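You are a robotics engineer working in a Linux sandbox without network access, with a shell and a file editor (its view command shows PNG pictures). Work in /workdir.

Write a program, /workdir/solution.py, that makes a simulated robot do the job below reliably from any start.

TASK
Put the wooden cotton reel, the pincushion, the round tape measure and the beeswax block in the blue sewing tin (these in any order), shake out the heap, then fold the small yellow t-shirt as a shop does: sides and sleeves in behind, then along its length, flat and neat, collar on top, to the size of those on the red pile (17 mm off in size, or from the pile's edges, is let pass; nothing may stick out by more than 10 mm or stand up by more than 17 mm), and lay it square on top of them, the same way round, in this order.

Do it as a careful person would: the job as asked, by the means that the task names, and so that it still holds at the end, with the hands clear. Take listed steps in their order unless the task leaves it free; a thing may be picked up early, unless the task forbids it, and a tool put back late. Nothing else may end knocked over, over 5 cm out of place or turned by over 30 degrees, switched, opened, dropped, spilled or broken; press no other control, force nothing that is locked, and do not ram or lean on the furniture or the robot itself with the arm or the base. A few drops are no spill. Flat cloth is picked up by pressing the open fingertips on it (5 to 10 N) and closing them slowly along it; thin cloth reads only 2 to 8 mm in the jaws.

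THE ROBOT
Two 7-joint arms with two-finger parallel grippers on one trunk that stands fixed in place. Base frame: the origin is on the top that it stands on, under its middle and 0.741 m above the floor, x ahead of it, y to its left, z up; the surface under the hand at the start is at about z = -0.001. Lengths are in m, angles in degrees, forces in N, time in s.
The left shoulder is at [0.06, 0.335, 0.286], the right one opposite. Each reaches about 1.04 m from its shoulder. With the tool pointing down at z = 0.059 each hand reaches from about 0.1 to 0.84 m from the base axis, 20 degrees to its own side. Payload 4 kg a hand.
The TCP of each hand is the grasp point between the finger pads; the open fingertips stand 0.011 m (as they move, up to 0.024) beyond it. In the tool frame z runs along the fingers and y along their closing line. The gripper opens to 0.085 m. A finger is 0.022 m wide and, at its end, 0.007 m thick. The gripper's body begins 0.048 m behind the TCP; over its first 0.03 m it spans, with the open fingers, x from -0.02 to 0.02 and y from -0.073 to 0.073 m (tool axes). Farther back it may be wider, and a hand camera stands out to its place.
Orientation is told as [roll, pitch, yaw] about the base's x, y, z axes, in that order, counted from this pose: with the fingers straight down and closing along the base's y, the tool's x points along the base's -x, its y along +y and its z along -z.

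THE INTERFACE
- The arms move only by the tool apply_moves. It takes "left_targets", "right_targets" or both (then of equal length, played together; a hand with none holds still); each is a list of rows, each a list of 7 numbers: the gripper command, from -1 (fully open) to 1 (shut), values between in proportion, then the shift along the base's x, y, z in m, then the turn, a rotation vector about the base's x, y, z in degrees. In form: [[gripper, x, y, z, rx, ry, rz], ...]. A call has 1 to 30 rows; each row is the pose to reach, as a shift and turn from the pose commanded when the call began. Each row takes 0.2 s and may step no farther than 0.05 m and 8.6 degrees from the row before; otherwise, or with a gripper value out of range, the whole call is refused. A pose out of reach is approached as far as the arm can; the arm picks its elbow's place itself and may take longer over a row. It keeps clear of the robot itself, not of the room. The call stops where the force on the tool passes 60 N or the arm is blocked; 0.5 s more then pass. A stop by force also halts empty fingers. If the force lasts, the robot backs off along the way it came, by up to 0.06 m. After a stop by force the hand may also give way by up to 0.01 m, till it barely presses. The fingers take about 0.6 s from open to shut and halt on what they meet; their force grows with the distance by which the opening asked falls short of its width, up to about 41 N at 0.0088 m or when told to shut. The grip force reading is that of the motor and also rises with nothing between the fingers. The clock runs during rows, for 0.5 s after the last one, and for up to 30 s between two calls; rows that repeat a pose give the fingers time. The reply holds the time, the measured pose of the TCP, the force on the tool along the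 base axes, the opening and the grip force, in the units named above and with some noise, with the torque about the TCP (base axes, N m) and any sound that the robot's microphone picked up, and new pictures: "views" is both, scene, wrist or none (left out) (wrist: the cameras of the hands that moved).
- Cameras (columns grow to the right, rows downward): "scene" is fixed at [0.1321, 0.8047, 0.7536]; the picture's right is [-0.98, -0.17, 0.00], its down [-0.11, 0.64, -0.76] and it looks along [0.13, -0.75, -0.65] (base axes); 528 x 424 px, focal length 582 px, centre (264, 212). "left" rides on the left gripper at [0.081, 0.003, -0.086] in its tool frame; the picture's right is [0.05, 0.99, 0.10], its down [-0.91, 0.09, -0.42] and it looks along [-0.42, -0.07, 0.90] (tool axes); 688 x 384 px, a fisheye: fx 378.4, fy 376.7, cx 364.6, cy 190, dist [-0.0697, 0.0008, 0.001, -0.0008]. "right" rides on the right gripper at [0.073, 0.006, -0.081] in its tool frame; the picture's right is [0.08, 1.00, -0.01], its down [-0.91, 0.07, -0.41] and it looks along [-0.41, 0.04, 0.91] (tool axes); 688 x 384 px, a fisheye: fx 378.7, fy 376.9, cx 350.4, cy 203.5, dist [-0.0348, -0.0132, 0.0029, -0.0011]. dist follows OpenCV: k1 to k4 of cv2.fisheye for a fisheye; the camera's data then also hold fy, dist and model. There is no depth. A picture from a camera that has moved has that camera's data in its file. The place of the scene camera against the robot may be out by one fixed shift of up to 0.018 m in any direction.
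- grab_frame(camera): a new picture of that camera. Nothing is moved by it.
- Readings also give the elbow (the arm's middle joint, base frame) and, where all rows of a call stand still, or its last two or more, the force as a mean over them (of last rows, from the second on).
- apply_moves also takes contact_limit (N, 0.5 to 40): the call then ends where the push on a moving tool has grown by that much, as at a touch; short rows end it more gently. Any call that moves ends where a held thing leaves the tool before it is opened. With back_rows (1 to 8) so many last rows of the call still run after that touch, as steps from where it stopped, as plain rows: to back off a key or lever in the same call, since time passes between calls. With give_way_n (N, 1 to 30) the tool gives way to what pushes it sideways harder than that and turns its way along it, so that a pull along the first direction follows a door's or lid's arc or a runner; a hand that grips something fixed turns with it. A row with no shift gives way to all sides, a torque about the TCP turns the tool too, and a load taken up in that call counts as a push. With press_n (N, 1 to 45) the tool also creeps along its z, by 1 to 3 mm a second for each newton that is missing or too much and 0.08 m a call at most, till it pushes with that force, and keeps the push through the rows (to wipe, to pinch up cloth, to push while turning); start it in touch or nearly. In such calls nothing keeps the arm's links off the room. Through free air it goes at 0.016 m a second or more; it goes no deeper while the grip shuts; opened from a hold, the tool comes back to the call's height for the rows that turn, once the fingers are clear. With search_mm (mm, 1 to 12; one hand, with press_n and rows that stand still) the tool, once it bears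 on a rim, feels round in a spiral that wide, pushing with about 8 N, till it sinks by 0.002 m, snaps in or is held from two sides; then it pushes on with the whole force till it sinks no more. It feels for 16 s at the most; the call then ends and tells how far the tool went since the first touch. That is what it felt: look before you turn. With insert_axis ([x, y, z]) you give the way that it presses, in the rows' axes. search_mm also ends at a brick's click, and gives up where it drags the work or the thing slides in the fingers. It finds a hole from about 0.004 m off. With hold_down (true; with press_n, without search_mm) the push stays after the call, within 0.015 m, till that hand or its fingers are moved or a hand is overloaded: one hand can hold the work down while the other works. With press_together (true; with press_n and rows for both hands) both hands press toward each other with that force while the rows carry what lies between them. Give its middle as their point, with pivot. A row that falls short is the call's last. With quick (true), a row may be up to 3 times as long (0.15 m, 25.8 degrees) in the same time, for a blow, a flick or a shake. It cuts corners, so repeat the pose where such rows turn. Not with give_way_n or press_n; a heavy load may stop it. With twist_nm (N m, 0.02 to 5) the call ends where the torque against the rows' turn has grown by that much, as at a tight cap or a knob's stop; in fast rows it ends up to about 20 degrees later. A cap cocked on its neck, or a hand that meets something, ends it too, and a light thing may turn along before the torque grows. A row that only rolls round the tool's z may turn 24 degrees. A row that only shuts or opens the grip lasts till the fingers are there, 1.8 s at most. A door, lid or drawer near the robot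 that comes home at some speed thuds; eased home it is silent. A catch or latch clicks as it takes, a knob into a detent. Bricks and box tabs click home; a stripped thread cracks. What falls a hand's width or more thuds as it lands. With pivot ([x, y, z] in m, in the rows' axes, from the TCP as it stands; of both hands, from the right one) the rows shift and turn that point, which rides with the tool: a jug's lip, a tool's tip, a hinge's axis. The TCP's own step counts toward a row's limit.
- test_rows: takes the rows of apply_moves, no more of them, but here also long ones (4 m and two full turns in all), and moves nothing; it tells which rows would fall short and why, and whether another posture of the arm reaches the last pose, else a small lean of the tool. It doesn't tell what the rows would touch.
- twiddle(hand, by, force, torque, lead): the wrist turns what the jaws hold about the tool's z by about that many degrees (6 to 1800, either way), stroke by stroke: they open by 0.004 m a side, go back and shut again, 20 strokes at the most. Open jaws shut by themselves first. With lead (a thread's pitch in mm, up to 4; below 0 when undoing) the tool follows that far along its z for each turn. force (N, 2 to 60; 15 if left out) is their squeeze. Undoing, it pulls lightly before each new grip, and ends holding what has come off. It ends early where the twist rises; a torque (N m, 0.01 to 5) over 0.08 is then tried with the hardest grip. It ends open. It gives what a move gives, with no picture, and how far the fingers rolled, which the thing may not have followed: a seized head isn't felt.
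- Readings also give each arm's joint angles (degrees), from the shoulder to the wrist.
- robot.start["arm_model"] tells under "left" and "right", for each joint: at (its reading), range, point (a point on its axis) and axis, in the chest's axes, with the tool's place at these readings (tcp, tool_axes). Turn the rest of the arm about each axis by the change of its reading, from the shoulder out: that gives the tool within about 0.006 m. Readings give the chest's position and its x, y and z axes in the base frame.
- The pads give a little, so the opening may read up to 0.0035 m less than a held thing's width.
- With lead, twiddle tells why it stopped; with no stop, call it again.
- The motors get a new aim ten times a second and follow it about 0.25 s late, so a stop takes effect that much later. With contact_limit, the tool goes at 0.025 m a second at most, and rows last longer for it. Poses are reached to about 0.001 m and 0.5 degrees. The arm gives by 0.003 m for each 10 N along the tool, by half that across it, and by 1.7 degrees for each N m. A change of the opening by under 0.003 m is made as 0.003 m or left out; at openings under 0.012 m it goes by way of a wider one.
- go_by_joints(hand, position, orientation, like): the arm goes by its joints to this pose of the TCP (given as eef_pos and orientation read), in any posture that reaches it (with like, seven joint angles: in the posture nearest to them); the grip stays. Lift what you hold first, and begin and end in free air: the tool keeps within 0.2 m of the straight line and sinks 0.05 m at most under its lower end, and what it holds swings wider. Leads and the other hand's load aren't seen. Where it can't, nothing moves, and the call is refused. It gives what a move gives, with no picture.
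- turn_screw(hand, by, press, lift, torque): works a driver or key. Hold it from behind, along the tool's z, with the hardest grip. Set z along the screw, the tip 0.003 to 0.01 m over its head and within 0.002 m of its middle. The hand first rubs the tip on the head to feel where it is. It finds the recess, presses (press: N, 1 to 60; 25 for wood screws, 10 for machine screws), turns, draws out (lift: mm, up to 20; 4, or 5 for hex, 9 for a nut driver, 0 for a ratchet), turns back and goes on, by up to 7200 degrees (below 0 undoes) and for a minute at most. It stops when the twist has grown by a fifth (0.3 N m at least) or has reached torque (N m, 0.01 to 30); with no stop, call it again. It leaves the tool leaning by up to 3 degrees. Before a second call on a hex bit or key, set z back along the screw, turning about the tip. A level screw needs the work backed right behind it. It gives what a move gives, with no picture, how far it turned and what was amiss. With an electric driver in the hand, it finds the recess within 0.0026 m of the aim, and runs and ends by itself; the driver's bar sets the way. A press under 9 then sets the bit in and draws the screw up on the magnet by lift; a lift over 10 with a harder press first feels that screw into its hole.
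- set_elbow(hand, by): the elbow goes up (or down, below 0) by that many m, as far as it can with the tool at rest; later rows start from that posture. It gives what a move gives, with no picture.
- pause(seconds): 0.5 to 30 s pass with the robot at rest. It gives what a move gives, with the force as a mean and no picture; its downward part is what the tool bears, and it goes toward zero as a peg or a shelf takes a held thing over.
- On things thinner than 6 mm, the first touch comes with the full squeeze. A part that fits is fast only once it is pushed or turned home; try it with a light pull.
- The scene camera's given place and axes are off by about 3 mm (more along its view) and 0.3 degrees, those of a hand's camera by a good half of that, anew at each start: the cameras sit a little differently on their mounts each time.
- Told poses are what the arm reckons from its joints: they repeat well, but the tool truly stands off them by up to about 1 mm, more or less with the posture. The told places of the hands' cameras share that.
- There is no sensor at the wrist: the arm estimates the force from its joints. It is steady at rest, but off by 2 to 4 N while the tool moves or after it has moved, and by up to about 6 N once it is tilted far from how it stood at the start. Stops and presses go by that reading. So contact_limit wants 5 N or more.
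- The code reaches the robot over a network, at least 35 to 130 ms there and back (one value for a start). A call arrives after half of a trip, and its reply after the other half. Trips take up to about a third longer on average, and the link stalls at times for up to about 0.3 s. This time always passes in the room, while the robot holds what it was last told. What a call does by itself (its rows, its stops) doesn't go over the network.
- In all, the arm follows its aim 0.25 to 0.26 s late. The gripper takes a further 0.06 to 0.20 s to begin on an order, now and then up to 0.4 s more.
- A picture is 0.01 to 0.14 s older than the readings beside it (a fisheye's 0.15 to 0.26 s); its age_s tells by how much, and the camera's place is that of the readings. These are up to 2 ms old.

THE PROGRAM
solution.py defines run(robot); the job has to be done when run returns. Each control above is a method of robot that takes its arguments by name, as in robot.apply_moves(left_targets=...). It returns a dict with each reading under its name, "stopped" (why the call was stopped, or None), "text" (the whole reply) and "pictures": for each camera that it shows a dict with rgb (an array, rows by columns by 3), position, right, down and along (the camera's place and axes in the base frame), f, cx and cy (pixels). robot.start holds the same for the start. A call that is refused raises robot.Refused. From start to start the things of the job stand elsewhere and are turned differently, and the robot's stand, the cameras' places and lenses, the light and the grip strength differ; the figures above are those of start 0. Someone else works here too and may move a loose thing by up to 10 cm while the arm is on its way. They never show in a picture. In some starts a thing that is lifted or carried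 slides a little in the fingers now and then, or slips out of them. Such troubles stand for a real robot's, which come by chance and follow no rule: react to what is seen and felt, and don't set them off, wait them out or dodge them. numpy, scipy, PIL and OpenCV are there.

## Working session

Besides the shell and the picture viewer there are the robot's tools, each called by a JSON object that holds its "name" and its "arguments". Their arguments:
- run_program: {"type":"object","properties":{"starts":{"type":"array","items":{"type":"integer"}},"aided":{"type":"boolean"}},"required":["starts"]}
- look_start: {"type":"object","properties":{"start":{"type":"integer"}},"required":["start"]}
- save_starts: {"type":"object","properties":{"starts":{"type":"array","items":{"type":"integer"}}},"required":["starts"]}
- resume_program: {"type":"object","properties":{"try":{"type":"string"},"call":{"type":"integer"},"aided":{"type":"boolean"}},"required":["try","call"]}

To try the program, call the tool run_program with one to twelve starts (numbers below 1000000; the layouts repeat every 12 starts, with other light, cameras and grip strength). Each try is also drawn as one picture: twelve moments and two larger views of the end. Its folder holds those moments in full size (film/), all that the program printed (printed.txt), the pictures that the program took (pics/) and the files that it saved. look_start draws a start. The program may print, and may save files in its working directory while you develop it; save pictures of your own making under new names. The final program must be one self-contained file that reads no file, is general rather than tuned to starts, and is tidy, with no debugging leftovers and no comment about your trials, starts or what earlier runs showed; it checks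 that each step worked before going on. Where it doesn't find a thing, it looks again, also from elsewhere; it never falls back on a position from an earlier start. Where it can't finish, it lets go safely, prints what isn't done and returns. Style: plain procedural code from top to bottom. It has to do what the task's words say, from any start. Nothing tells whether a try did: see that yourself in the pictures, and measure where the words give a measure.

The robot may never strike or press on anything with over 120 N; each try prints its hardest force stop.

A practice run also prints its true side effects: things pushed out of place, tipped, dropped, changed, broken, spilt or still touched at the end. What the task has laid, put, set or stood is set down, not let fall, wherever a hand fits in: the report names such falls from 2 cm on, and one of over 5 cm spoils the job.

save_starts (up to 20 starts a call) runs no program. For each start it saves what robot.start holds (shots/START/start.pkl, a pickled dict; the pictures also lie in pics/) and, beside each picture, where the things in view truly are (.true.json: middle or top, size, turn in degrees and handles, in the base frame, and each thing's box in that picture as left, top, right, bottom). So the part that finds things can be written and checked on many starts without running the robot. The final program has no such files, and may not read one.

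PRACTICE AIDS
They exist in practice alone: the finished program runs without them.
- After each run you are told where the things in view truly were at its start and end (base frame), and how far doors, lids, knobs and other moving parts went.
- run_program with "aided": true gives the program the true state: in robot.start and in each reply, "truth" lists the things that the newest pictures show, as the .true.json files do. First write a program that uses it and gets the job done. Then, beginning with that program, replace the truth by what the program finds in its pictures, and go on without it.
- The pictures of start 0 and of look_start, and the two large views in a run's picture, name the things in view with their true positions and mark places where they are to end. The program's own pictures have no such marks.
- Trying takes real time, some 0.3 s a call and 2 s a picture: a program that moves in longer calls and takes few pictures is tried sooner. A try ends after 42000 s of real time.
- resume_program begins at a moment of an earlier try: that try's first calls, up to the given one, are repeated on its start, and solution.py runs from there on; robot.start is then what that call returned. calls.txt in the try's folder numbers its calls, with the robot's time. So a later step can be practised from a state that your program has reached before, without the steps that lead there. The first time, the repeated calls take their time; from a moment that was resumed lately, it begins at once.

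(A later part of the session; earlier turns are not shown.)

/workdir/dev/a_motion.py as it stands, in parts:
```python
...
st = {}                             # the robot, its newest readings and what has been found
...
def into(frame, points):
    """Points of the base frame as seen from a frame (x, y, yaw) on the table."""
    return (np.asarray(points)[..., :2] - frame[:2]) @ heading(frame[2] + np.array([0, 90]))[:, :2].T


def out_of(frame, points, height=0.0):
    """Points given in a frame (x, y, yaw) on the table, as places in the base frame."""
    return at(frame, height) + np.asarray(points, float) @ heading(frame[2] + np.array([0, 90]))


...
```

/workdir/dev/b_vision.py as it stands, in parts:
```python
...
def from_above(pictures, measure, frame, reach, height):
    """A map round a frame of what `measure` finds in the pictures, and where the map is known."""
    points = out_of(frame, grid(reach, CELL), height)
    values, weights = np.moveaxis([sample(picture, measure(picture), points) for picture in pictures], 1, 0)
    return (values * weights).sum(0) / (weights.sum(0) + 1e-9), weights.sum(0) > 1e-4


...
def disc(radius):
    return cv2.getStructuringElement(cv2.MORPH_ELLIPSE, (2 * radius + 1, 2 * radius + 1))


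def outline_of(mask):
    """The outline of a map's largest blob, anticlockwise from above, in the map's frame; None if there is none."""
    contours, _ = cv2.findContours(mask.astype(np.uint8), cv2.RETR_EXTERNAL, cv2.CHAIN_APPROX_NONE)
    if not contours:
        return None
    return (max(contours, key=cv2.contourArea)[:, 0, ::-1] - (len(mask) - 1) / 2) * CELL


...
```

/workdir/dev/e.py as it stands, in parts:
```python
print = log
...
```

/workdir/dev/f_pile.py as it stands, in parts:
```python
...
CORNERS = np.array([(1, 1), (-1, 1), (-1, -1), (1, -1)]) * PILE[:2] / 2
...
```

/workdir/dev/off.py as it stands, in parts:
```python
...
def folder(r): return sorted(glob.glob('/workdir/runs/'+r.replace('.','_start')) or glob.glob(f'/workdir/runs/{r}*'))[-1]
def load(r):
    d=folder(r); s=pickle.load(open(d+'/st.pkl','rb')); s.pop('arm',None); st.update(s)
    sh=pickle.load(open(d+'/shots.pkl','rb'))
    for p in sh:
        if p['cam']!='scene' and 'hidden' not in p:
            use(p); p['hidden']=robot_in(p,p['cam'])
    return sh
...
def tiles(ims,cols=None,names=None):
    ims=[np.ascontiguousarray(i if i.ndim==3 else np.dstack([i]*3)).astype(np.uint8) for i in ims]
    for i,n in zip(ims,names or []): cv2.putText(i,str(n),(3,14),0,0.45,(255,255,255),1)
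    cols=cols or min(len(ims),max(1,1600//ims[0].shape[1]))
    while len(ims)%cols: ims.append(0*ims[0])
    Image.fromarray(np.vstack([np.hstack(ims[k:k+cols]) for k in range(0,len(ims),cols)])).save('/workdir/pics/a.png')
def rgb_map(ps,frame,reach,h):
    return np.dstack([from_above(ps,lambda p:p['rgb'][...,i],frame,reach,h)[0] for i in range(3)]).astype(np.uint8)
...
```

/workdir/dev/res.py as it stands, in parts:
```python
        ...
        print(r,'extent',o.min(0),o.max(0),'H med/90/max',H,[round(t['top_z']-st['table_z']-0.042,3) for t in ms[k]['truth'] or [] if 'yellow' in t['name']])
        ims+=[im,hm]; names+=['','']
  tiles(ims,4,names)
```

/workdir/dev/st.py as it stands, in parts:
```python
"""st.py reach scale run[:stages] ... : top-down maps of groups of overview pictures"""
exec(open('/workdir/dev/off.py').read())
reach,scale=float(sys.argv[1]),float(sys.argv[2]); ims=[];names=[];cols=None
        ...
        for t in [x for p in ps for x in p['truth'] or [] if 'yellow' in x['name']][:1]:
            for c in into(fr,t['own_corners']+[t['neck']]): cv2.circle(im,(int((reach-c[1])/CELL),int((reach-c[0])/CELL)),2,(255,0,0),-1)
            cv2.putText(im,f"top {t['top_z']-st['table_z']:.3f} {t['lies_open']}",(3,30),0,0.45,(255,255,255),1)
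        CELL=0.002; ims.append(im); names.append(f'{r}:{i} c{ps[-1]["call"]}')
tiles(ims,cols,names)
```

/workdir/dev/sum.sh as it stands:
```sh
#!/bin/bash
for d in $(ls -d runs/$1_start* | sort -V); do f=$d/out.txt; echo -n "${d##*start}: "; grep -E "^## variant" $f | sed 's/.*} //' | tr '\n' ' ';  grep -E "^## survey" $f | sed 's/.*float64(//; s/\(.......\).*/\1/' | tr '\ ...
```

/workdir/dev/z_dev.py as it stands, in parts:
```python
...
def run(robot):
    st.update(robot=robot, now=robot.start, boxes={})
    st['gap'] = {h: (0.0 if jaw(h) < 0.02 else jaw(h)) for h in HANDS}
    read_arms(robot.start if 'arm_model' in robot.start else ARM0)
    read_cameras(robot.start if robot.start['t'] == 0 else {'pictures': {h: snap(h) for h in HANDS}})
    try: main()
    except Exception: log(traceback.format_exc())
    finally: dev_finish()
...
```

{"name": "run_program", "arguments": {"starts": [0,1,2,3,4,5,6,7,8,9,10,11], "aided": true}}

```text
start 0: the program ran to its end; ended at 278 s after 110 calls; force stops 0; side effects: none; picture: runs/030_start0/film.png
truly, at the start (base frame, m): wooden cotton reel middle [0.423, 0.25, 0.031], turned 168.0 degrees; blue sewing tin inside top [0.415, 0.13, 0.014], turned 97.0 degrees; pincushion middle [0.454, 0.296, 0.03], turned 8.0 degrees; round tape measure middle [0.363, 0.304, 0.019], turned -3.0 degrees; beeswax block middle [0.333, 0.249, 0.02], turned 60.0 degrees; small yellow t-shirt middle [0.125, 0.166, 0.031], its own corners (two of the hem, then the upper outer ends) [[0.135, 0.086, 0.001], [0.121, 0.158, 0.001], [0.223, 0.223, 0.0], [0.051, 0.104, 0.0]], the middle of its top edge [0.142, 0.253, 0.005], 21% lying open; blue sewing tin middle [0.415, 0.13, 0.028], turned 97.0 degrees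; mending board middle [0.407, 0.199, 0.005], turned -83.0 degrees; folded red t-shirt middle [0.081, 0.527, 0.031], turned -99.0 degrees; dark willow basket middle [0.402, -0.233, 0.037], turned 14.0 degrees; folded red t-shirt middle [0.08, 0.523, 0.009], turned -101.0 degrees
truly, at the end (base frame, m): wooden cotton reel middle [0.5, 0.732, 0.024], turned 171.0 degrees; blue sewing tin inside top [0.473, 0.69, 0.003], turned 101.0 degrees; pincushion middle [0.434, 0.716, 0.023], turned 20.0 degrees; round tape measure middle [0.447, 0.656, 0.012], turned 7.0 degrees; beeswax block middle [0.516, 0.666, 0.013], turned 101.0 degrees; small yellow t-shirt middle [0.342, 0.165, 0.012], its own corners (two of the hem, then the upper outer ends) [[0.588, 0.084, 0.002], [0.42, 0.326, 0.012], [0.187, 0.338, 0.006], [0.326, -0.079, 0.0]], the middle of its top edge [0.308, 0.147, 0.001], 71% lying open; dark willow basket middle [0.402, -0.233, 0.037], turned 14.0 degrees; mending board middle [0.408, 0.2, 0.005], turned -83.0 degrees; folded red t-shirt middle [0.081, 0.527, 0.031], turned -99.0 degrees

start 1: the program ran to its end; ended at 303 s after 133 calls; force stops 0; side effects: none; picture: runs/030_start1/film.png
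truly, at the start (base frame, m): wooden cotton reel middle [0.469, 0.173, 0.023], turned -149.0 degrees; blue sewing tin inside top [0.49, 0.042, 0.006], turned 107.0 degrees; pincushion middle [0.472, 0.23, 0.022], turned 50.0 degrees; round tape measure middle [0.393, 0.204, 0.011], turned -54.0 degrees; beeswax block middle [0.424, 0.135, 0.012], turned 85.0 degrees; small yellow t-shirt middle [0.168, 0.163, 0.023], its own corners (two of the hem, then the upper outer ends) [[0.149, 0.084, -0.007], [0.162, 0.157, -0.008], [0.28, 0.183, -0.008], [0.078, 0.129, -0.008]], the middle of its top edge [0.213, 0.239, -0.003], 21% lying open; blue sewing tin middle [0.49, 0.042, 0.02], turned 107.0 degrees; blue shorts middle [0.417, 0.742, 0.043], its own corners (two of the hem, then the upper outer ends) [[0.432, 0.802, 0.012], [0.341, 0.737, 0.012], [0.316, 0.751, 0.037], [0.416, 0.843, 0.016]], the middle of its top edge [0.336, 0.712, 0.056], 19% lying open; dark willow basket middle [0.391, -0.208, 0.029], turned 12.0 degrees; mending board middle [0.469, 0.109, -0.003], turned -73.0 degrees; wicker basket middle [0.409, 0.736, 0.029], turned 25.0 degrees
truly, at the end (base frame, m): wooden cotton reel middle [0.605, 0.599, 0.016], turned -39.0 degrees; blue sewing tin inside top [0.634, 0.563, -0.005], turned -179.0 degrees; pincushion middle [0.606, 0.534, 0.015], turned 152.0 degrees; round tape measure middle [0.67, 0.534, 0.004], turned 16.0 degrees; beeswax block middle [0.667, 0.6, 0.005], turned -179.0 degrees; small yellow t-shirt middle [0.367, 0.194, 0.005], its own corners (two of the hem, then the upper outer ends) [[0.45, 0.099, 0.004], [0.385, -0.06, -0.007], [0.57, 0.229, -0.003], [0.258, 0.336, 0.0]], the middle of its top edge [0.359, 0.377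, -0.007], 57% lying open; folded red t-shirt middle [0.116, 0.533, 0.022], turned -98.0 degrees; folded red t-shirt middle [0.117, 0.522, 0.001], turned -99.0 degrees

start 2: the program ran to its end; ended at 603 s after 246 calls; force stops 0; side effects: none; picture: runs/030_start2/film.png
truly, at the start (base frame, m): wooden cotton reel middle [0.481, 0.24, 0.025], turned 55.0 degrees; blue sewing tin inside top [0.45, 0.138, 0.008], turned -84.0 degrees; pincushion middle [0.45, 0.32, 0.024], turned -138.0 degrees; round tape measure middle [0.371, 0.301, 0.013], turned 22.0 degrees; beeswax block middle [0.368, 0.236, 0.014], turned 25.0 degrees; small yellow t-shirt middle [0.153, 0.093, 0.024], its own corners (two of the hem, then the upper outer ends) [[0.177, 0.015, -0.006], [0.151, 0.084, -0.006], [0.242, 0.165, -0.006], [0.091, 0.02, -0.006]], the middle of its top edge [0.155, 0.182, -0.002], 21% lying open; blue sewing tin middle [0.45, 0.138, 0.021], turned -84.0 degrees; mending board middle [0.439, 0.198, -0.002], turned -78.0 degrees; dark willow basket middle [0.403, -0.25, 0.03], turned -20.0 degrees; blue shorts middle [0.331, 0.847, 0.044], its own corners (two of the hem, then the upper outer ends) [[0.353, 0.905, 0.014], [0.255, 0.852, 0.014], [0.232, 0.868, 0.038], [0.342, 0.947, 0.017]], the middle of its top edge [0.247, 0.827, 0.058], 20% lying open
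truly, at the end (base frame, m): wooden cotton reel middle [0.48, 0.168, 0.029], turned 53.0 degrees; blue sewing tin inside top [0.448, 0.132, 0.008], turned -83.0 degrees; pincushion middle [0.411, 0.158, 0.028], turned -141.0 degrees; round tape measure middle [0.423, 0.099, 0.017], turned 18.0 degrees; beeswax block middle [0.486, 0.106, 0.018], turned 97.0 degrees; small yellow t-shirt middle [0.109, 0.529, 0.047], its own corners (two of the hem, then the upper outer ends) [[0.231, 0.58, 0.046], [0.23, 0.502, 0.048], [0.086, 0.564, 0.046], [0.096, 0.48, 0.047]], the middle of its top edge [0.171, 0.508, 0.043], 29% lying open; folded red t-shirt middle [0.127, 0.526, 0.024], turned -99.0 degrees; folded red t-shirt middle [0.127, 0.517, 0.003], turned -100.0 degrees

start 3: the program ran to its end; ended at 573 s after 227 calls; force stops 0; side effects: none; picture: runs/030_start3/film.png
truly, at the start (base frame, m): wooden cotton reel middle [0.513, 0.202, 0.025], turned 99.0 degrees; blue sewing tin inside top [0.463, 0.102, 0.008], turned 91.0 degrees; pincushion middle [0.515, 0.264, 0.024], turned -179.0 degrees; round tape measure middle [0.406, 0.274, 0.013], turned 10.0 degrees; beeswax block middle [0.405, 0.216, 0.014], turned -171.0 degrees; small yellow t-shirt middle [0.213, 0.087, 0.024], its own corners (two of the hem, then the upper outer ends) [[0.209, 0.006, -0.006], [0.208, 0.08, -0.006], [0.321, 0.125, -0.006], [0.13, 0.04, -0.006]], the middle of its top edge [0.246, 0.17, -0.002], 21% lying open; blue sewing tin middle [0.463, 0.102, 0.021], turned 91.0 degrees; mending board middle [0.451, 0.16, -0.002], turned -90.0 degrees; folded red t-shirt middle [0.205, 0.502, 0.024], turned -85.0 degrees; dark willow basket middle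 [0.346, -0.235, 0.03], turned 30.0 degrees; folded red t-shirt middle [0.209, 0.503, 0.003], turned -86.0 degrees
truly, at the end (base frame, m): wooden cotton reel middle [0.653, 0.685, 0.018], turned 97.0 degrees; blue sewing tin inside top [0.614, 0.655, -0.003], turned 87.0 degrees; pincushion middle [0.584, 0.686, 0.017], turned -176.0 degrees; round tape measure middle [0.582, 0.622, 0.006], turned 7.0 degrees; beeswax block middle [0.651, 0.623, 0.007], turned -93.0 degrees; small yellow t-shirt middle [0.186, 0.493, 0.045], its own corners (two of the hem, then the upper outer ends) [[0.275, 0.55, 0.041], [0.252, 0.49, 0.042], [0.262, 0.523, 0.04], [0.196, 0.431, 0.05]], the middle of its top edge [0.297, 0.516, 0.036], 28% lying open; mending board middle [0.451, 0.16, -0.002], turned -90.0 degrees; dark willow basket middle [0.346, -0.235, 0.03], turned 30.0 degrees; folded red t-shirt middle [0.203, 0.502, 0.024], turned -84.0 degrees

start 4: the program ran to its end; ended at 267 s after 108 calls; force stops 0; side effects: none; picture: runs/030_start4/film.png
truly, at the start (base frame, m): wooden cotton reel middle [0.48, -0.374, 0.026], turned -80.0 degrees; blue sewing tin inside top [0.448, -0.483, 0.009], turned 88.0 degrees; pincushion middle [0.503, -0.293, 0.025], turned -141.0 degrees; round tape measure middle [0.422, -0.298, 0.014], turned -178.0 degrees; beeswax block middle [0.394, -0.371, 0.015], turned -83.0 degrees; small yellow t-shirt middle [0.158, -0.46, 0.026], its own corners (two of the hem, then the upper outer ends) [[0.159, -0.541, -0.004], [0.154, -0.467, -0.005], [0.263, -0.415, -0.005], [0.078, -0.513, -0.005]], the middle of its top edge [0.184, -0.375, 0.0], 21% lying open; blue sewing tin middle [0.448, -0.483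, 0.023], turned 88.0 degrees; mending board middle [0.45, -0.413, 0.0], turned -92.0 degrees; blue shorts middle [0.388, 0.218, 0.046], its own corners (two of the hem, then the upper outer ends) [[0.399, 0.28, 0.015], [0.312, 0.209, 0.015], [0.286, 0.221, 0.04], [0.38, 0.319, 0.019]], the middle of its top edge [0.309, 0.184, 0.059], 19% lying open; folded red t-shirt middle [0.201, -0.106, 0.025], turned -79.0 degrees
truly, at the end (base frame, m): wooden cotton reel middle [0.615, -0.852, 0.019], turned -171.0 degrees; blue sewing tin inside top [0.587, -0.819, -0.002], turned -1.0 degrees; pincushion middle [0.615, -0.785, 0.018], turned 128.0 degrees; round tape measure middle [0.554, -0.784, 0.007], turned 91.0 degrees; beeswax block middle [0.556, -0.851, 0.008], turned 180.0 degrees; small yellow t-shirt middle [0.457, -0.239, 0.022], its own corners (two of the hem, then the upper outer ends) [[0.458, -0.355, 0.007], [0.477, -0.241, -0.004], [0.467, -0.151, -0.004], [0.453, -0.303, 0.031]], the middle of its top edge [0.334, -0.197, 0.011], 24% lying open; mending board middle [0.548, -0.387, 0.0], turned -112.0 degrees; folded red t-shirt middle [0.201, -0.106, 0.025], turned -79.0 degrees; folded red t-shirt middle [0.205, -0.105, 0.004], turned -80.0 degrees

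start 5: the program ran to its end; ended at 497 s after 178 calls; force stops 0; side effects: none; picture: runs/030_start5/film.png
truly, at the start (base frame, m): wooden cotton reel middle [0.493, 0.154, 0.031], turned 51.0 degrees; blue sewing tin inside top [0.452, 0.039, 0.014], turned 84.0 degrees; pincushion middle [0.533, 0.203, 0.03], turned 24.0 degrees; round tape measure middle [0.419, 0.219, 0.019], turned 4.0 degrees; beeswax block middle [0.435, 0.147, 0.02], turned -155.0 degrees; small yellow t-shirt middle [0.152, 0.1, 0.03], its own corners (two of the hem, then the upper outer ends) [[0.172, 0.021, 0.0], [0.15, 0.092, 0.0], [0.243, 0.169, 0.0], [0.087, 0.03, 0.0]], the middle of its top edge [0.158, 0.189, 0.005], 21% lying open; blue sewing tin middle [0.452, 0.039, 0.027], turned 84.0 degrees; mending board middle [0.459, 0.108, 0.004], turned -96.0 degrees; dark willow basket middle [0.339, -0.324, 0.036], turned -1.0 degrees; folded red t-shirt middle [0.179, 0.505, 0.03], turned -104.0 degrees; folded red t-shirt middle [0.179, 0.497, 0.009], turned -105.0 degrees
truly, at the end (base frame, m): wooden cotton reel middle [0.413, 0.014, 0.035], turned 96.0 degrees; blue sewing tin inside top [0.451, 0.041, 0.014], turned 84.0 degrees; pincushion middle [0.479, 0.01, 0.034], turned 28.0 degrees; round tape measure middle [0.487, 0.073, 0.023], turned 8.0 degrees; beeswax block middle [0.419, 0.077, 0.024], turned -95.0 degrees; small yellow t-shirt middle [0.166, 0.506, 0.052], its own corners (two of the hem, then the upper outer ends) [[0.249, 0.529, 0.05], [0.22, 0.426, 0.051], [0.195, 0.478, 0.049], [0.169, 0.478, 0.053]], the middle of its top edge [0.28, 0.461, 0.042], 30% lying open; blue sewing tin middle [0.451, 0.041, 0.027],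 turned 84.0 degrees; mending board middle [0.459, 0.11, 0.004], turned -96.0 degrees; folded red t-shirt middle [0.179, 0.505, 0.03], turned -104.0 degrees

start 6: the program ran to its end; ended at 509 s after 220 calls; force stops 0; side effects: none; picture: runs/030_start6/film.png
truly, at the start (base frame, m): wooden cotton reel middle [0.471, 0.147, 0.023], turned 156.0 degrees; blue sewing tin inside top [0.478, 0.024, 0.006], turned 124.0 degrees; pincushion middle [0.439, 0.198, 0.022], turned 138.0 degrees; round tape measure middle [0.38, 0.166, 0.011], turned 160.0 degrees; beeswax block middle [0.386, 0.081, 0.012], turned -141.0 degrees; small yellow t-shirt middle [0.184, 0.113, 0.023], its own corners (two of the hem, then the upper outer ends) [[0.181, 0.032, -0.007], [0.18, 0.105, -0.007], [0.292, 0.151, -0.008], [0.102, 0.064, -0.008]], the middle of its top edge [0.217, 0.196, -0.004], 21% lying open; blue sewing tin middle [0.478, 0.024, 0.02], turned 124.0 degrees; mending board middle [0.452, 0.078, -0.003], turned -67.0 degrees; blue shorts middle [0.444, 0.724, 0.043], its own corners (two of the hem, then the upper outer ends) [[0.507, 0.717, 0.012], [0.43, 0.798, 0.012], [0.44, 0.825, 0.037], [0.544, 0.738, 0.016]], the middle of its top edge [0.405, 0.8, 0.056], 20% lying open; dark willow basket middle [0.297, -0.299, 0.029], turned -14.0 degrees; wicker basket middle [0.437, 0.73, 0.029], turned -57.0 degrees; folded red t-shirt middle [0.171, 0.513, 0.022], turned -82.0 degrees; folded red t-shirt middle [0.176, 0.515, 0.001], turned -84.0 degrees
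truly, at the end (base frame, m): wooden cotton reel middle [0.584, -0.241, 0.016], turned -145.0 degrees; blue sewing tin inside top [0.612, -0.277, -0.005], turned 178.0 degrees; pincushion middle [0.58, -0.306, 0.015], turned 146.0 degrees; round tape measure middle [0.636, -0.306, 0.004], turned -142.0 degrees; beeswax block middle [0.637, -0.239, 0.005], turned -1.0 degrees; small yellow t-shirt middle [0.163, 0.513, 0.046], its own corners (two of the hem, then the upper outer ends) [[0.255, 0.599, 0.025], [0.262, 0.467, 0.047], [0.17, 0.543, 0.038], [0.175, 0.462, 0.055]], the middle of its top edge [0.225, 0.498, 0.047], 28% lying open; folded red t-shirt middle [0.151, 0.512, 0.022], turned -63.0 degrees; folded red t-shirt middle [0.175, 0.515, 0.001], turned -84.0 degrees; mending board middle [0.452, 0.078, -0.003], turned -67.0 degrees; blue shorts middle [0.444, 0.724, 0.043], its own corners (two of the hem, then the upper outer ends) [[0.507, 0.717, 0.012], [0.43, 0.798, 0.012], [0.44, 0.825, 0.037], [0.544, 0.738, 0.016]], the middle of its top edge [0.405, 0.8, 0.056], 20% lying open

start 7: the program ran to its end; ended at 35 s after 12 calls; force stops 0; side effects: none; picture: runs/030_start7/film.png
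truly, at the start (base frame, m): wooden cotton reel middle [0.332, 0.143, 0.026], turned 35.0 degrees; blue sewing tin inside top [0.395, 0.043, 0.009], turned 142.0 degrees; pincushion middle [0.247, 0.173, 0.025], turned 81.0 degrees; round tape measure middle [0.21, 0.102, 0.014], turned 67.0 degrees; beeswax block middle [0.285, 0.079, 0.015], turned -70.0 degrees; small yellow t-shirt middle [0.171, -0.161, 0.026], its own corners (two of the hem, then the upper outer ends) [[0.237, -0.208, -0.004], [0.174, -0.169, -0.004], [0.196, -0.05, -0.005], [0.167, -0.257, -0.005]], the middle of its top edge [0.117, -0.091, 0.0], 21% lying open; blue sewing tin middle [0.395, 0.043, 0.023], turned 142.0 degrees; dark willow basket middle [0.517, -0.305, 0.032], turned 36.0 degrees; mending board middle [0.33, 0.077, 0.0], turned -33.0 degrees
truly, at the end (base frame, m): wooden cotton reel middle [0.332, 0.143, 0.026], turned 35.0 degrees; blue sewing tin inside top [0.395, 0.043, 0.009], turned 142.0 degrees; pincushion middle [0.247, 0.173, 0.025], turned 81.0 degrees; round tape measure middle [0.21, 0.102, 0.014], turned 67.0 degrees; beeswax block middle [0.285, 0.079, 0.015], turned -70.0 degrees; small yellow t-shirt middle [0.171, -0.161, 0.026], its own corners (two of the hem, then the upper outer ends) [[0.237, -0.208, -0.004], [0.174, -0.169, -0.004], [0.196, -0.05, -0.005], [0.167, -0.257, -0.005]], the middle of its top edge [0.117, -0.091, 0.0], 21% lying open; blue sewing tin middle [0.395, 0.043, 0.023], turned 142.0 degrees; mending board middle [0.33, 0.077, 0.0], turned -33.0 degrees; folded red t-shirt middle [-0.11, 0.15, 0.026], turned -42.0 degrees; folded red t-shirt middle [-0.107, 0.154, 0.004], turned -43.0 degrees

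start 8: the program ran to its end; ended at 562 s after 213 calls; force stops 0; side effects: none; picture: runs/030_start8/film.png
truly, at the start (base frame, m): wooden cotton reel middle [0.518, -0.006, 0.032], turned -38.0 degrees; blue sewing tin inside top [0.421, -0.092, 0.015], turned 76.0 degrees; pincushion middle [0.519, 0.073, 0.031], turned 48.0 degrees; round tape measure middle [0.454, 0.085, 0.02], turned 134.0 degrees; beeswax block middle [0.406, 0.021, 0.021], turned -32.0 degrees; small yellow t-shirt middle [0.178, -0.023, 0.032], its own corners (two of the hem, then the upper outer ends) [[0.179, -0.104, 0.001], [0.174, -0.031, 0.001], [0.283, 0.022, 0.001], [0.098, -0.076, 0.001]], the middle of its top edge [0.205, 0.061, 0.006], 21% lying open; blue sewing tin middle [0.421, -0.092, 0.029], turned 76.0 degrees; mending board middle [0.451, -0.027, 0.006], turned -110.0 degrees; folded red t-shirt middle [0.273, 0.348, 0.031], turned -115.0 degrees; folded red t-shirt middle [0.271, 0.339, 0.01], turned -117.0 degrees; dark willow basket middle [0.268, -0.4, 0.038], turned -14.0 degrees
truly, at the end (base frame, m): wooden cotton reel middle [0.376, -0.113, 0.036], turned -42.0 degrees; blue sewing tin inside top [0.42, -0.09, 0.015], turned 76.0 degrees; pincushion middle [0.445, -0.128, 0.035], turned -17.0 degrees; round tape measure middle [0.459, -0.066, 0.024], turned 130.0 degrees; beeswax block middle [0.393, -0.054, 0.025], turned -106.0 degrees; small yellow t-shirt middle [0.262, 0.354, 0.055], its own corners (two of the hem, then the upper outer ends) [[0.385, 0.336, 0.055], [0.352, 0.269, 0.055], [0.258, 0.413, 0.056], [0.249, 0.323, 0.053]], the middle of its top edge [0.33, 0.328, 0.05], 28% lying open; folded red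 t-shirt middle [0.273, 0.348, 0.031], turned -115.0 degrees; folded red t-shirt middle [0.271, 0.339, 0.01], turned -117.0 degrees

start 9: the program ran to its end; ended at 322 s after 136 calls; force stops 0; side effects: none; picture: runs/030_start9/film.png
truly, at the start (base frame, m): wooden cotton reel middle [0.418, 0.3, 0.023], turned 77.0 degrees; blue sewing tin inside top [0.415, 0.177, 0.006], turned 111.0 degrees; pincushion middle [0.396, 0.352, 0.022], turned 87.0 degrees; round tape measure middle [0.289, 0.313, 0.011], turned -104.0 degrees; beeswax block middle [0.313, 0.256, 0.012], turned -174.0 degrees; small yellow t-shirt middle [0.102, 0.154, 0.023], its own corners (two of the hem, then the upper outer ends) [[0.108, 0.073, -0.007], [0.098, 0.146, -0.008], [0.204, 0.205, -0.008], [0.026, 0.096, -0.008]], the middle of its top edge [0.124, 0.24, -0.004], 21% lying open; blue sewing tin middle [0.415, 0.177, 0.02], turned 111.0 degrees; dark willow basket middle [0.348, -0.216, 0.029], turned -11.0 degrees; mending board middle [0.386, 0.233, -0.003], turned -65.0 degrees
truly, at the end (base frame, m): wooden cotton reel middle [0.435, 0.857, 0.016], turned 67.0 degrees; blue sewing tin inside top [0.407, 0.812, -0.005], turned 101.0 degrees; pincushion middle [0.37, 0.842, 0.015], turned 79.0 degrees; round tape measure middle [0.384, 0.78, 0.004], turned -112.0 degrees; beeswax block middle [0.448, 0.791, 0.005], turned 102.0 degrees; small yellow t-shirt middle [0.401, 0.193, 0.002], its own corners (two of the hem, then the upper outer ends) [[0.237, -0.019, -0.005], [0.163, 0.281, -0.001], [0.464, 0.418, 0.0], [0.515, 0.011, -0.008]], the middle of its top edge [0.55, 0.235, -0.007], 84% lying open; dark willow basket middle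 [0.348, -0.216, 0.029], turned -11.0 degrees; blue shorts middle [0.074, 0.806, 0.043], its own corners (two of the hem, then the upper outer ends) [[0.1, 0.863, 0.012], [-0.001, 0.815, 0.012], [-0.023, 0.833, 0.037], [0.091, 0.906, 0.016]], the middle of its top edge [-0.01, 0.792, 0.056], 19% lying open; mending board middle [0.369, 0.227, -0.003], turned -69.0 degrees; folded red t-shirt middle [-0.009, 0.503, 0.022], turned -77.0 degrees; wicker basket middle [0.066, 0.802, 0.029], turned 15.0 degrees; folded red t-shirt middle [-0.005, 0.5, 0.001], turned -78.0 degrees

start 10: the program ran to its end; ended at 444 s after 172 calls; force stops 0; side effects: none; picture: runs/030_start10/film.png
truly, at the start (base frame, m): wooden cotton reel middle [0.477, 0.137, 0.028], turned 13.0 degrees; blue sewing tin inside top [0.41, 0.017, 0.011], turned 88.0 degrees; pincushion middle [0.461, 0.19, 0.027], turned -15.0 degrees; round tape measure middle [0.365, 0.191, 0.016], turned -57.0 degrees; beeswax block middle [0.37, 0.135, 0.017], turned -159.0 degrees; small yellow t-shirt middle [0.171, 0.076, 0.028], its own corners (two of the hem, then the upper outer ends) [[0.16, -0.005, -0.003], [0.165, 0.069, -0.003], [0.281, 0.105, -0.003], [0.084, 0.035, -0.003]], the middle of its top edge [0.21, 0.155, 0.001], 21% lying open; blue sewing tin middle [0.41, 0.017, 0.024], turned 88.0 degrees; mending board middle [0.413, 0.087, 0.001], turned -92.0 degrees; folded red t-shirt middle [0.191, 0.504, 0.027], turned -100.0 degrees; dark willow basket middle [0.314, -0.279, 0.033], turned -8.0 degrees; folded red t-shirt middle [0.192, 0.496, 0.006], turned -101.0 degrees
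truly, at the end (base frame, m): wooden cotton reel middle [0.628, 0.762, 0.021], turned 9.0 degrees; blue sewing tin inside top [0.585, 0.733, 0.0], turned 83.0 degrees; pincushion middle [0.561, 0.766, 0.02], turned -22.0 degrees; round tape measure middle [0.553, 0.705, 0.009], turned -66.0 degrees; beeswax block middle [0.62, 0.701, 0.01], turned -97.0 degrees; small yellow t-shirt middle [0.182, 0.51, 0.05], its own corners (two of the hem, then the upper outer ends) [[0.288, 0.535, 0.046], [0.261, 0.453, 0.046], [0.2, 0.456, 0.05], [0.181, 0.527, 0.046]], the middle of its top edge [0.29, 0.504, 0.04], 28% lying open; folded red t-shirt middle [0.191, 0.504, 0.027], turned -100.0 degrees; folded red t-shirt middle [0.192, 0.496, 0.006], turned -101.0 degrees; mending board middle [0.413, 0.087, 0.001], turned -92.0 degrees

start 11: the program ran to its end; ended at 47 s after 17 calls; force stops 0; side effects: none; picture: runs/030_start11/film.png
truly, at the start (base frame, m): wooden cotton reel middle [0.36, 0.068, 0.026], turned -79.0 degrees; blue sewing tin inside top [0.39, -0.043, 0.009], turned -46.0 degrees; pincushion middle [0.321, 0.126, 0.025], turned -8.0 degrees; round tape measure middle [0.247, 0.062, 0.014], turned 72.0 degrees; beeswax block middle [0.304, 0.023, 0.015], turned 53.0 degrees; small yellow t-shirt middle [0.094, -0.114, 0.026], its own corners (two of the hem, then the upper outer ends) [[0.133, -0.186, -0.005], [0.094, -0.123, -0.005], [0.167, -0.026, -0.005], [0.048, -0.198, -0.005]], the middle of its top edge [0.079, -0.027, 0.0], 21% lying open; dark willow basket middle [0.471, -0.372, 0.032], turned 4.0 degrees; blue sewing tin middle [0.39, -0.043, 0.023], turned -46.0 degrees; mending board middle [0.352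, 0.013, 0.0], turned -48.0 degrees
truly, at the end (base frame, m): wooden cotton reel middle [0.36, 0.068, 0.026], turned -79.0 degrees; blue sewing tin inside top [0.39, -0.043, 0.009], turned -46.0 degrees; pincushion middle [0.321, 0.126, 0.025], turned -8.0 degrees; round tape measure middle [0.247, 0.062, 0.014], turned 72.0 degrees; beeswax block middle [0.304, 0.023, 0.015], turned 53.0 degrees; small yellow t-shirt middle [0.094, -0.114, 0.026], its own corners (two of the hem, then the upper outer ends) [[0.133, -0.186, -0.005], [0.094, -0.123, -0.005], [0.167, -0.026, -0.005], [0.048, -0.198, -0.005]], the middle of its top edge [0.079, -0.027, 0.0], 21% lying open; blue sewing tin middle [0.39, -0.043, 0.023], turned -46.0 degrees; mending board middle [0.352, 0.013, 0.0], turned -48.0 degrees; folded red t-shirt middle [-0.078, 0.173, 0.025], turned -48.0 degrees; dark willow basket middle [0.471, -0.372, 0.032], turned 4.0 degrees; folded red t-shirt middle [-0.075, 0.176, 0.004], turned -49.0 degrees
```

```bash
cd /workdir; sed -i 's/\^\[a-z.\]\*Failed/Failed:/' dev/sum.sh; dev/sum.sh 030; grep -H "!!" runs/030_*/out.txt | cut -c10-150
```

```text
0: (0, -0.001) -0.0004 ov 0.75;AGAIN: the shirt is still tangled;ov 0.75;ov 0.74;ov 0.63; shake_out_and_fold;<run_path>.Failed: the shirt could not be folded;real total 771;
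1: (1, -0.009) -0.0088 AGAIN: the cloth left a hand;ov 0.65;ov 0.67;ov 0.46; shake_out_and_fold;<run_path>.Failed: the shirt could not be folded;real total 834;
2: (2, -0.007) -0.0085 ov 0.93;ov 0.95;ov 0.87;ov 0.86;ov 0.89;ov 0.91;ov 0.93;ov 0.94;ov 0.93;real total 1898;
3: (3, -0.007) -0.0067 ov 0.91;ov 0.93;ov 0.9;ov 0.9;ov 0.87;ov 0.88;ov 0.87;ov 0.86; move_tin;<run_path>.Failed: the tin does not get to its place;real total 1742;
4: (4, -0.006) -0.0051 cost 1009 spread;AGAIN: the arms do not reach;ov 0.22;ov 0.23;ov 0.22; shake_out_and_fold;<run_path>.Failed: the shirt could not be folded;real total 604;
5: (5, -0.001) -0.0006 ov 0.9;ov 0.93;ov 0.86;ov 0.89;real total 1540;
6: (6, -0.009) -0.0087 ov 0.89;ov 0.96;ov 0.84;ov 0.81;ov 0.82;ov 0.84;ov 0.83;ov 0.82;ov 0.78; lay_on_pile; see_packet; expect;<run_path>.Failed: the folded shirt is out of shape;real total 1687;
7: (7, -0.006)  survey; feel_table; begin; begin; make_way;<run_path>.Failed: the left arm finds no place to wait;real total 42;
8: (8, 0.0) 0.00069 ov 0.89;ov 0.95;ov 0.84;ov 0.87;ov 0.92;ov 0.92;ov 0.91;real total 1715;
9: (9, -0.009) -0.0086 ov 0.91;ov 0.87;AGAIN: the shirt does not lie open;ov 0.56;ov 0.58;ov 0.81; shake_out_and_fold;<run_path>.Failed: the shirt could not be folded;real total 986;
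10: (10, -0.004) -0.0041 ov 0.92;ov 0.96;ov 0.88;ov 0.89;cost 1017 job; move_tin; begin; begin;<run_path>.Failed: the arms do not reach;real total 1429;
11: (11, -0.006)  survey; feel_table; begin; begin;<run_path>.Failed: the arms find no way;real total 58;
start1/out.txt:    !! stopped in row 6 (right hand): the held thing left the tool; the commanded pose is now the measured one
start1/out.txt:    !! stopped in row 16 (left hand): the held thing left the tool; the commanded pose is now the measured one
start10/out.txt:    !! stopped in row 2 (right hand): the force on the tool changed by as much as was asked; the commanded pose now lies on t
start6/out.txt:    !! stopped in row 2 (left hand): the force on the tool changed by as much as was asked; the commanded pose now lies on the
start6/out.txt:    !! stopped in row 2 (left hand): the force on the tool changed by as much as was asked; the commanded pose now lies on the
start6/out.txt:    !! stopped in row 2 (left hand): the force on the tool changed by as much as was asked; the commanded pose now lies on the
start6/out.txt:    !! stopped in row 2 (left hand): the force on the tool changed by as much as was asked; the commanded pose now lies on the
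start9/out.txt:    !! stopped in row 2 (left hand): the force on the tool changed by as much as was asked; the commanded pose now lies on the
```

```bash
cd /workdir; sed -i "/p\['cam'\]=='right' and 'group' not in p/,+1d; s/tiles(ims,4,names)/tiles(ims,6,names)/; s/names+=\['',''\]/names+=[r,'']/" dev/res.py; python3 dev/res.py 030.2 030.3 030.5 030.6 030.8 030.10 && echo ok; for n in 2 3 5 6 8 10; do echo $n $(grep "## see_packet" runs/030_start$n/out.txt | sed 's/.*float64(//; s/))//'); done
```

```text
030.2 extent [-0.119 -0.107] [0.125 0.09 ] H med/90/max [0.026 0.044 0.066] [np.float64(0.047)]
030.3 extent [-0.122 -0.105] [0.114 0.109] H med/90/max [0.022 0.04  0.066] [np.float64(0.035)]
030.5 extent [-0.115 -0.1  ] [0.121 0.107] H med/90/max [0.018 0.03  0.066] [np.float64(0.037)]
030.6 extent [-0.1   -0.101] [0.105 0.124] H med/90/max [0.028 0.038 0.048] [np.float64(0.051)]
030.8 extent [-0.12 -0.1 ] [0.121 0.098] H med/90/max [0.03  0.042 0.052] [np.float64(0.045)]
030.10 extent [-0.111 -0.091] [0.12 0.11] H med/90/max [0.026 0.034 0.04 ] [np.float64(0.038)]
ok
2 0.529 0.054 0.047 0.051 0.042 0.027 0.013
3 0.572 0.025 0.017 0.009 0.008 0.002
5 0.505 0.007
6 0.619 0.072 0.057 0.043 0.029 0.029
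8 0.467 0.036 0.016 0.013 0.007
10 0.506 0.007
```

View /workdir/pics/a.png

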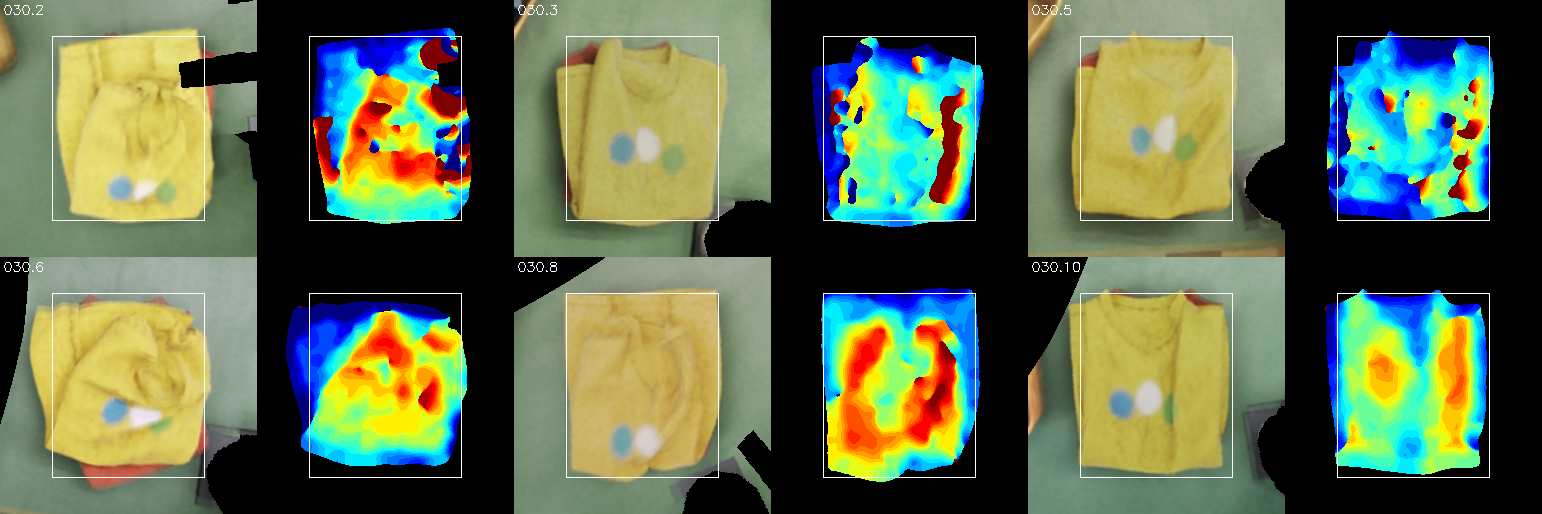

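```bash
cd /workdir; cat > dev/sc.py <<'E'
"""sc.py reach scale cN run.start[:i,j] : maps at each see_cloth"""
exec(open('/workdir/dev/off.py').read())
import re
reach,scale=float(sys.argv[1]),float(sys.argv[2]); ims=[];names=[];cols=None; dflt=''
for a in sys.argv[3:]:
    if a.startswith('c'): cols=int(a[1:]); continue
    if a.startswith(':'): dflt=a[1:]; continue
    r,_,ix=a.partition(':'); ix=ix or dflt; sh=load(r); groups=[]; cur=[]
    for l in open(folder(r)+'/out.txt'):
        if ' apply ' in l or l.startswith('## see_pile'): cur=[]
        m=re.search(r'snap#(\d+)',l)
        if m: cur.append(sh[int(m[1])])
        if l.startswith('## see_cloth') and cur: groups.append(cur); cur=[]
    for i in ([int(x) for x in ix.split(',')] if ix else range(len(groups))):
        if i>=len(groups) or -i>len(groups): ims.append(None); names.append(''); continue
        ps=groups[i]; lv=ps[0].get('level',0.008); fr=st['pile'].copy() if lv>0.04 else st['place'].copy()
        o=outline_of(cv2.morphologyEx((from_above(ps,yellowness,fr,0.5,lv)[0]>0.25).astype(np.uint8),cv2.MORPH_OPEN,disc(5)))
        if o is not None and lv<0.04: fr[:2]=out_of(fr,(o.min(0)+o.max(0))/2)[:2]
        CELL=0.002/scale; im=np.ascontiguousarray(rgb_map(ps,fr,reach,lv)[::-1,::-1]); n=len(im); px=lambda p:((reach-into(fr,p)[:,::-1])/CELL).astype(np.int32)
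        for k in np.arange(0,2*reach,0.05): cv2.line(im,(int(k/CELL),n-6),(int(k/CELL),n),(255,255,255),1)
        if lv>0.04: cv2.polylines(im,[px(out_of(fr,CORNERS))],1,(255,255,255))
        for t in [x for p in ps for x in p['truth'] or [] if 'yellow' in x['name']][:1]:
            for c in px(t['own_corners']+[t['neck']]): cv2.circle(im,tuple(c.tolist()),2,(255,0,0),-1)
            cv2.putText(im,f"{t['top_z']-st['table_z']-0.042*(lv>0.04):.3f} {t['lies_open']}",(3,n-10),0,0.4,(255,255,255),1)
        CELL=0.002; ims.append(im); names.append(f'{r}:{i} c{ps[-1]["call"]}')
z=0*next(i for i in ims if i is not None)
tiles([z if i is None else i for i in ims],cols,names)
E
python3 dev/sc.py 0.28 0.85 c6 :2,3,4,5,6,7 030.2 030.3 030.5 030.6 030.8 030.10 && echo ok
```

```text
ok
```

View /workdir/pics/a.png

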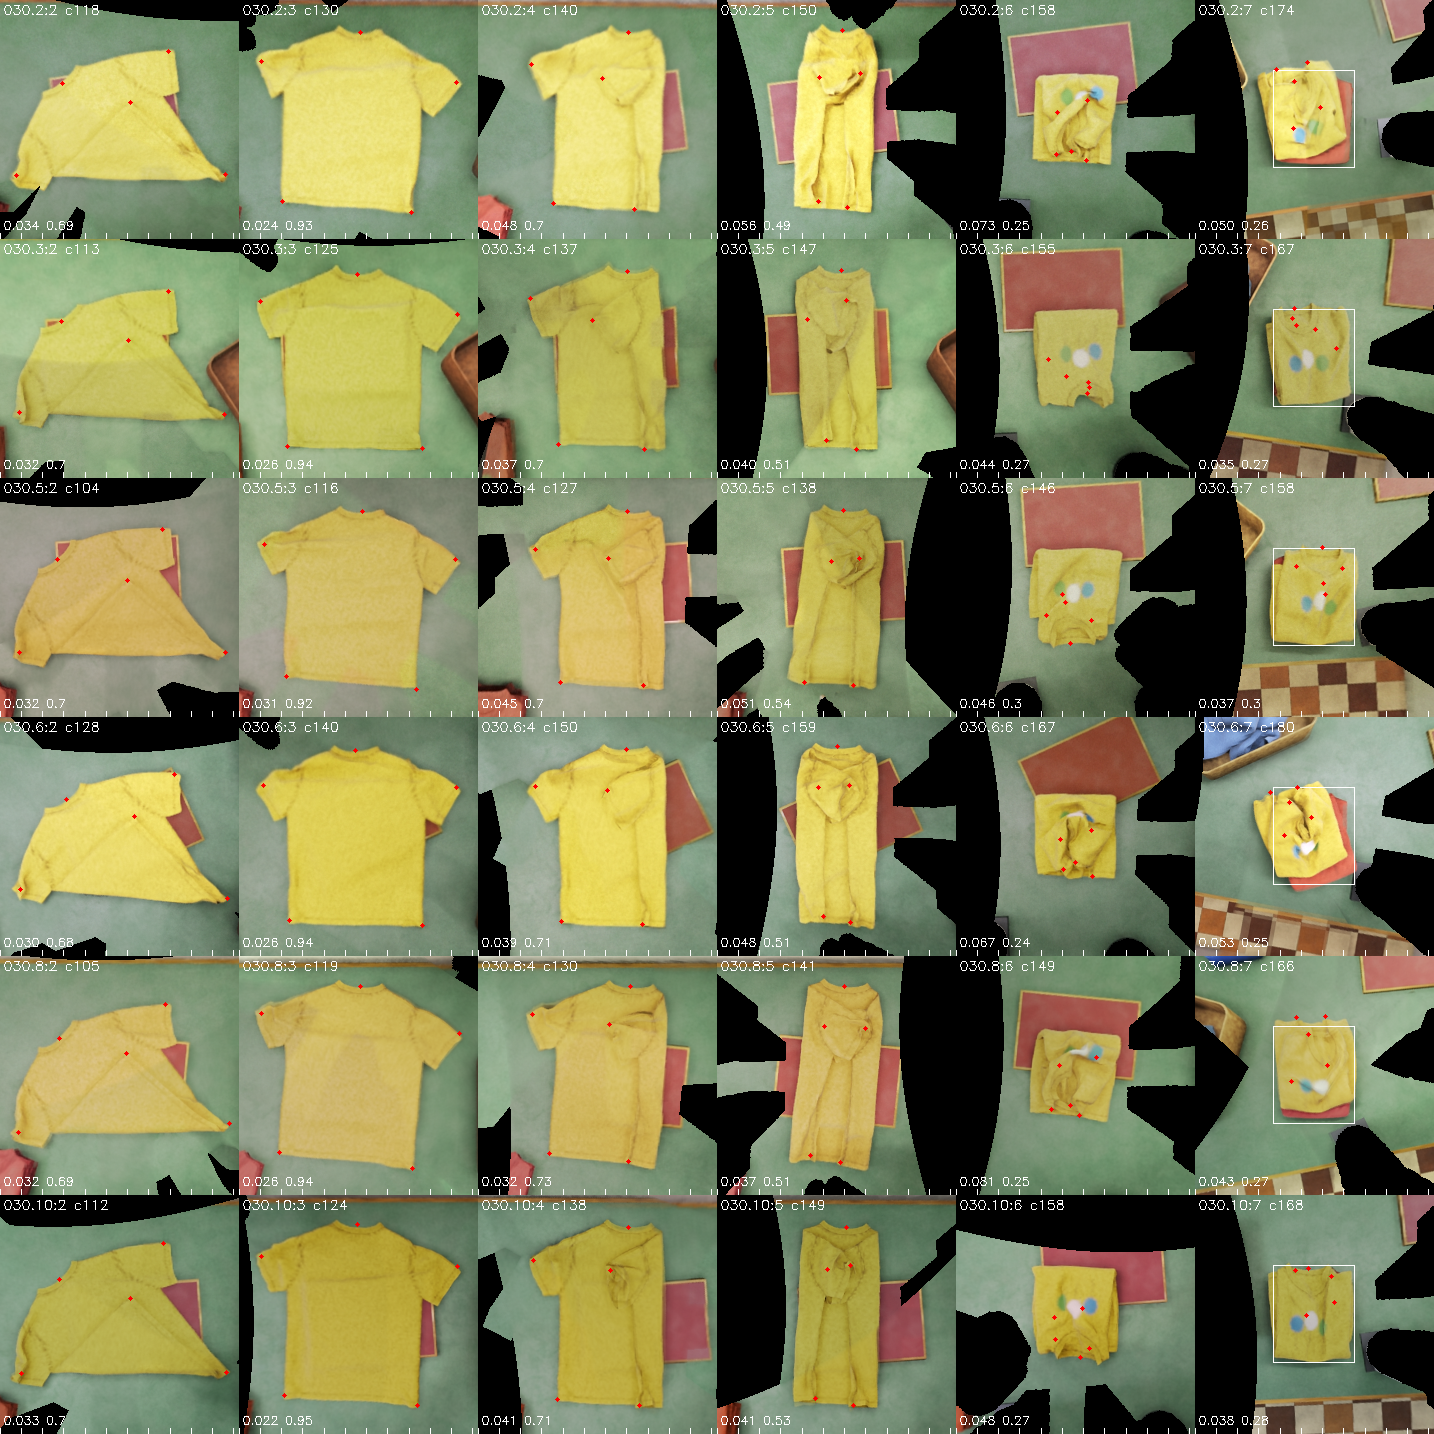

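```bash
cd /workdir; python3 dev/sc.py 0.16 2.4 c4 :6 030.3 030.5 030.10 030.10:7 && cp pics/a.png /tmp/a1.png && python3 dev/sc.py 0.32 0.8 c6 030.0:1,2 030.1:1,2 030.4:1,2 030.9:1,2,3 030.4:3,4 && python3 - <<'E'
from PIL import Image
a,b=Image.open('/tmp/a1.png'),Image.open('/workdir/pics/a.png'); c=Image.new('RGB',(max(a.width,b.width),a.height+b.height)); c.paste(a,(0,0)); c.paste(b,(0,a.height)); c.save('/workdir/pics/a.png'); print('ok')
E
grep -v snap runs/030_start1/out.txt | grep -B4 -A1 '!!' | cut -c1-230 | sed 's/ q \[[^]]*\]//g'
```

```text
ok
[34] apply 1s t 72.8 +1.3 | r [0.39  0.205 0.065] lean 0 gap 0.0643 F [-0.8, 1.7, -0.9]
[35] apply 2s t 75.8 +3.0 | r [0.39  0.205 0.004] lean 0 gap 0.0643 F [-1.7, 2.8, -0.9]
[36] apply 2s t 77.5 +1.7 | r [0.391 0.205 0.004] lean 0 gap 0.0488 F [-1.6, 2.7, -1.8]
[37] apply 2s t 79.3 +1.8 | r [0.405 0.167 0.057] lean 0 gap 0.0 F [-1.5, 1.9, -2.5]
    !! stopped in row 6 (right hand): the held thing left the tool; the commanded pose is now the measured one
[38] apply 1s t 80.6 +1.3 | r [0.406 0.167 0.056] lean 0 gap 0.0648 F [-1.3, 2.3, -2.4]
--
[119] apply 38s t 278.9 +4.0 | r [ 0.317  0.132 -0.004] lean 1 gap 0.0056 F [-1.6, 2.5, 8.3]
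[120] apply 35s t 282.6 +3.7 | l [0.276 0.412 0.361] lean 0 gap 0.0003 F [0.7, -2.0, -0.9] | r [ 0.44  -0.015  0.355] lean 1 gap 0.0056 F [-2.1, 3.4, -0.7]
[121] apply 26s t 285.5 +2.9 | l [0.275 0.412 0.36 ] lean 0 gap 0.0003 F [1.8, -0.2, -2.0] | r [ 0.44  -0.016  0.356] lean 0 gap 0.0056 F [-0.3, 4.0, -0.3]
[122] apply 36s t 289.4 +3.9 | l [0.207 0.38  0.042] lean 29 gap 0.0 F [1.6, 0.2, 0.1] | r [ 0.368 -0.036  0.041] lean 3 gap 0.0056 F [0.0, 1.5, 0.5]
    !! stopped in row 16 (left hand): the held thing left the tool; the commanded pose is now the measured one
Starting again with the shirt: the cloth left a hand
```

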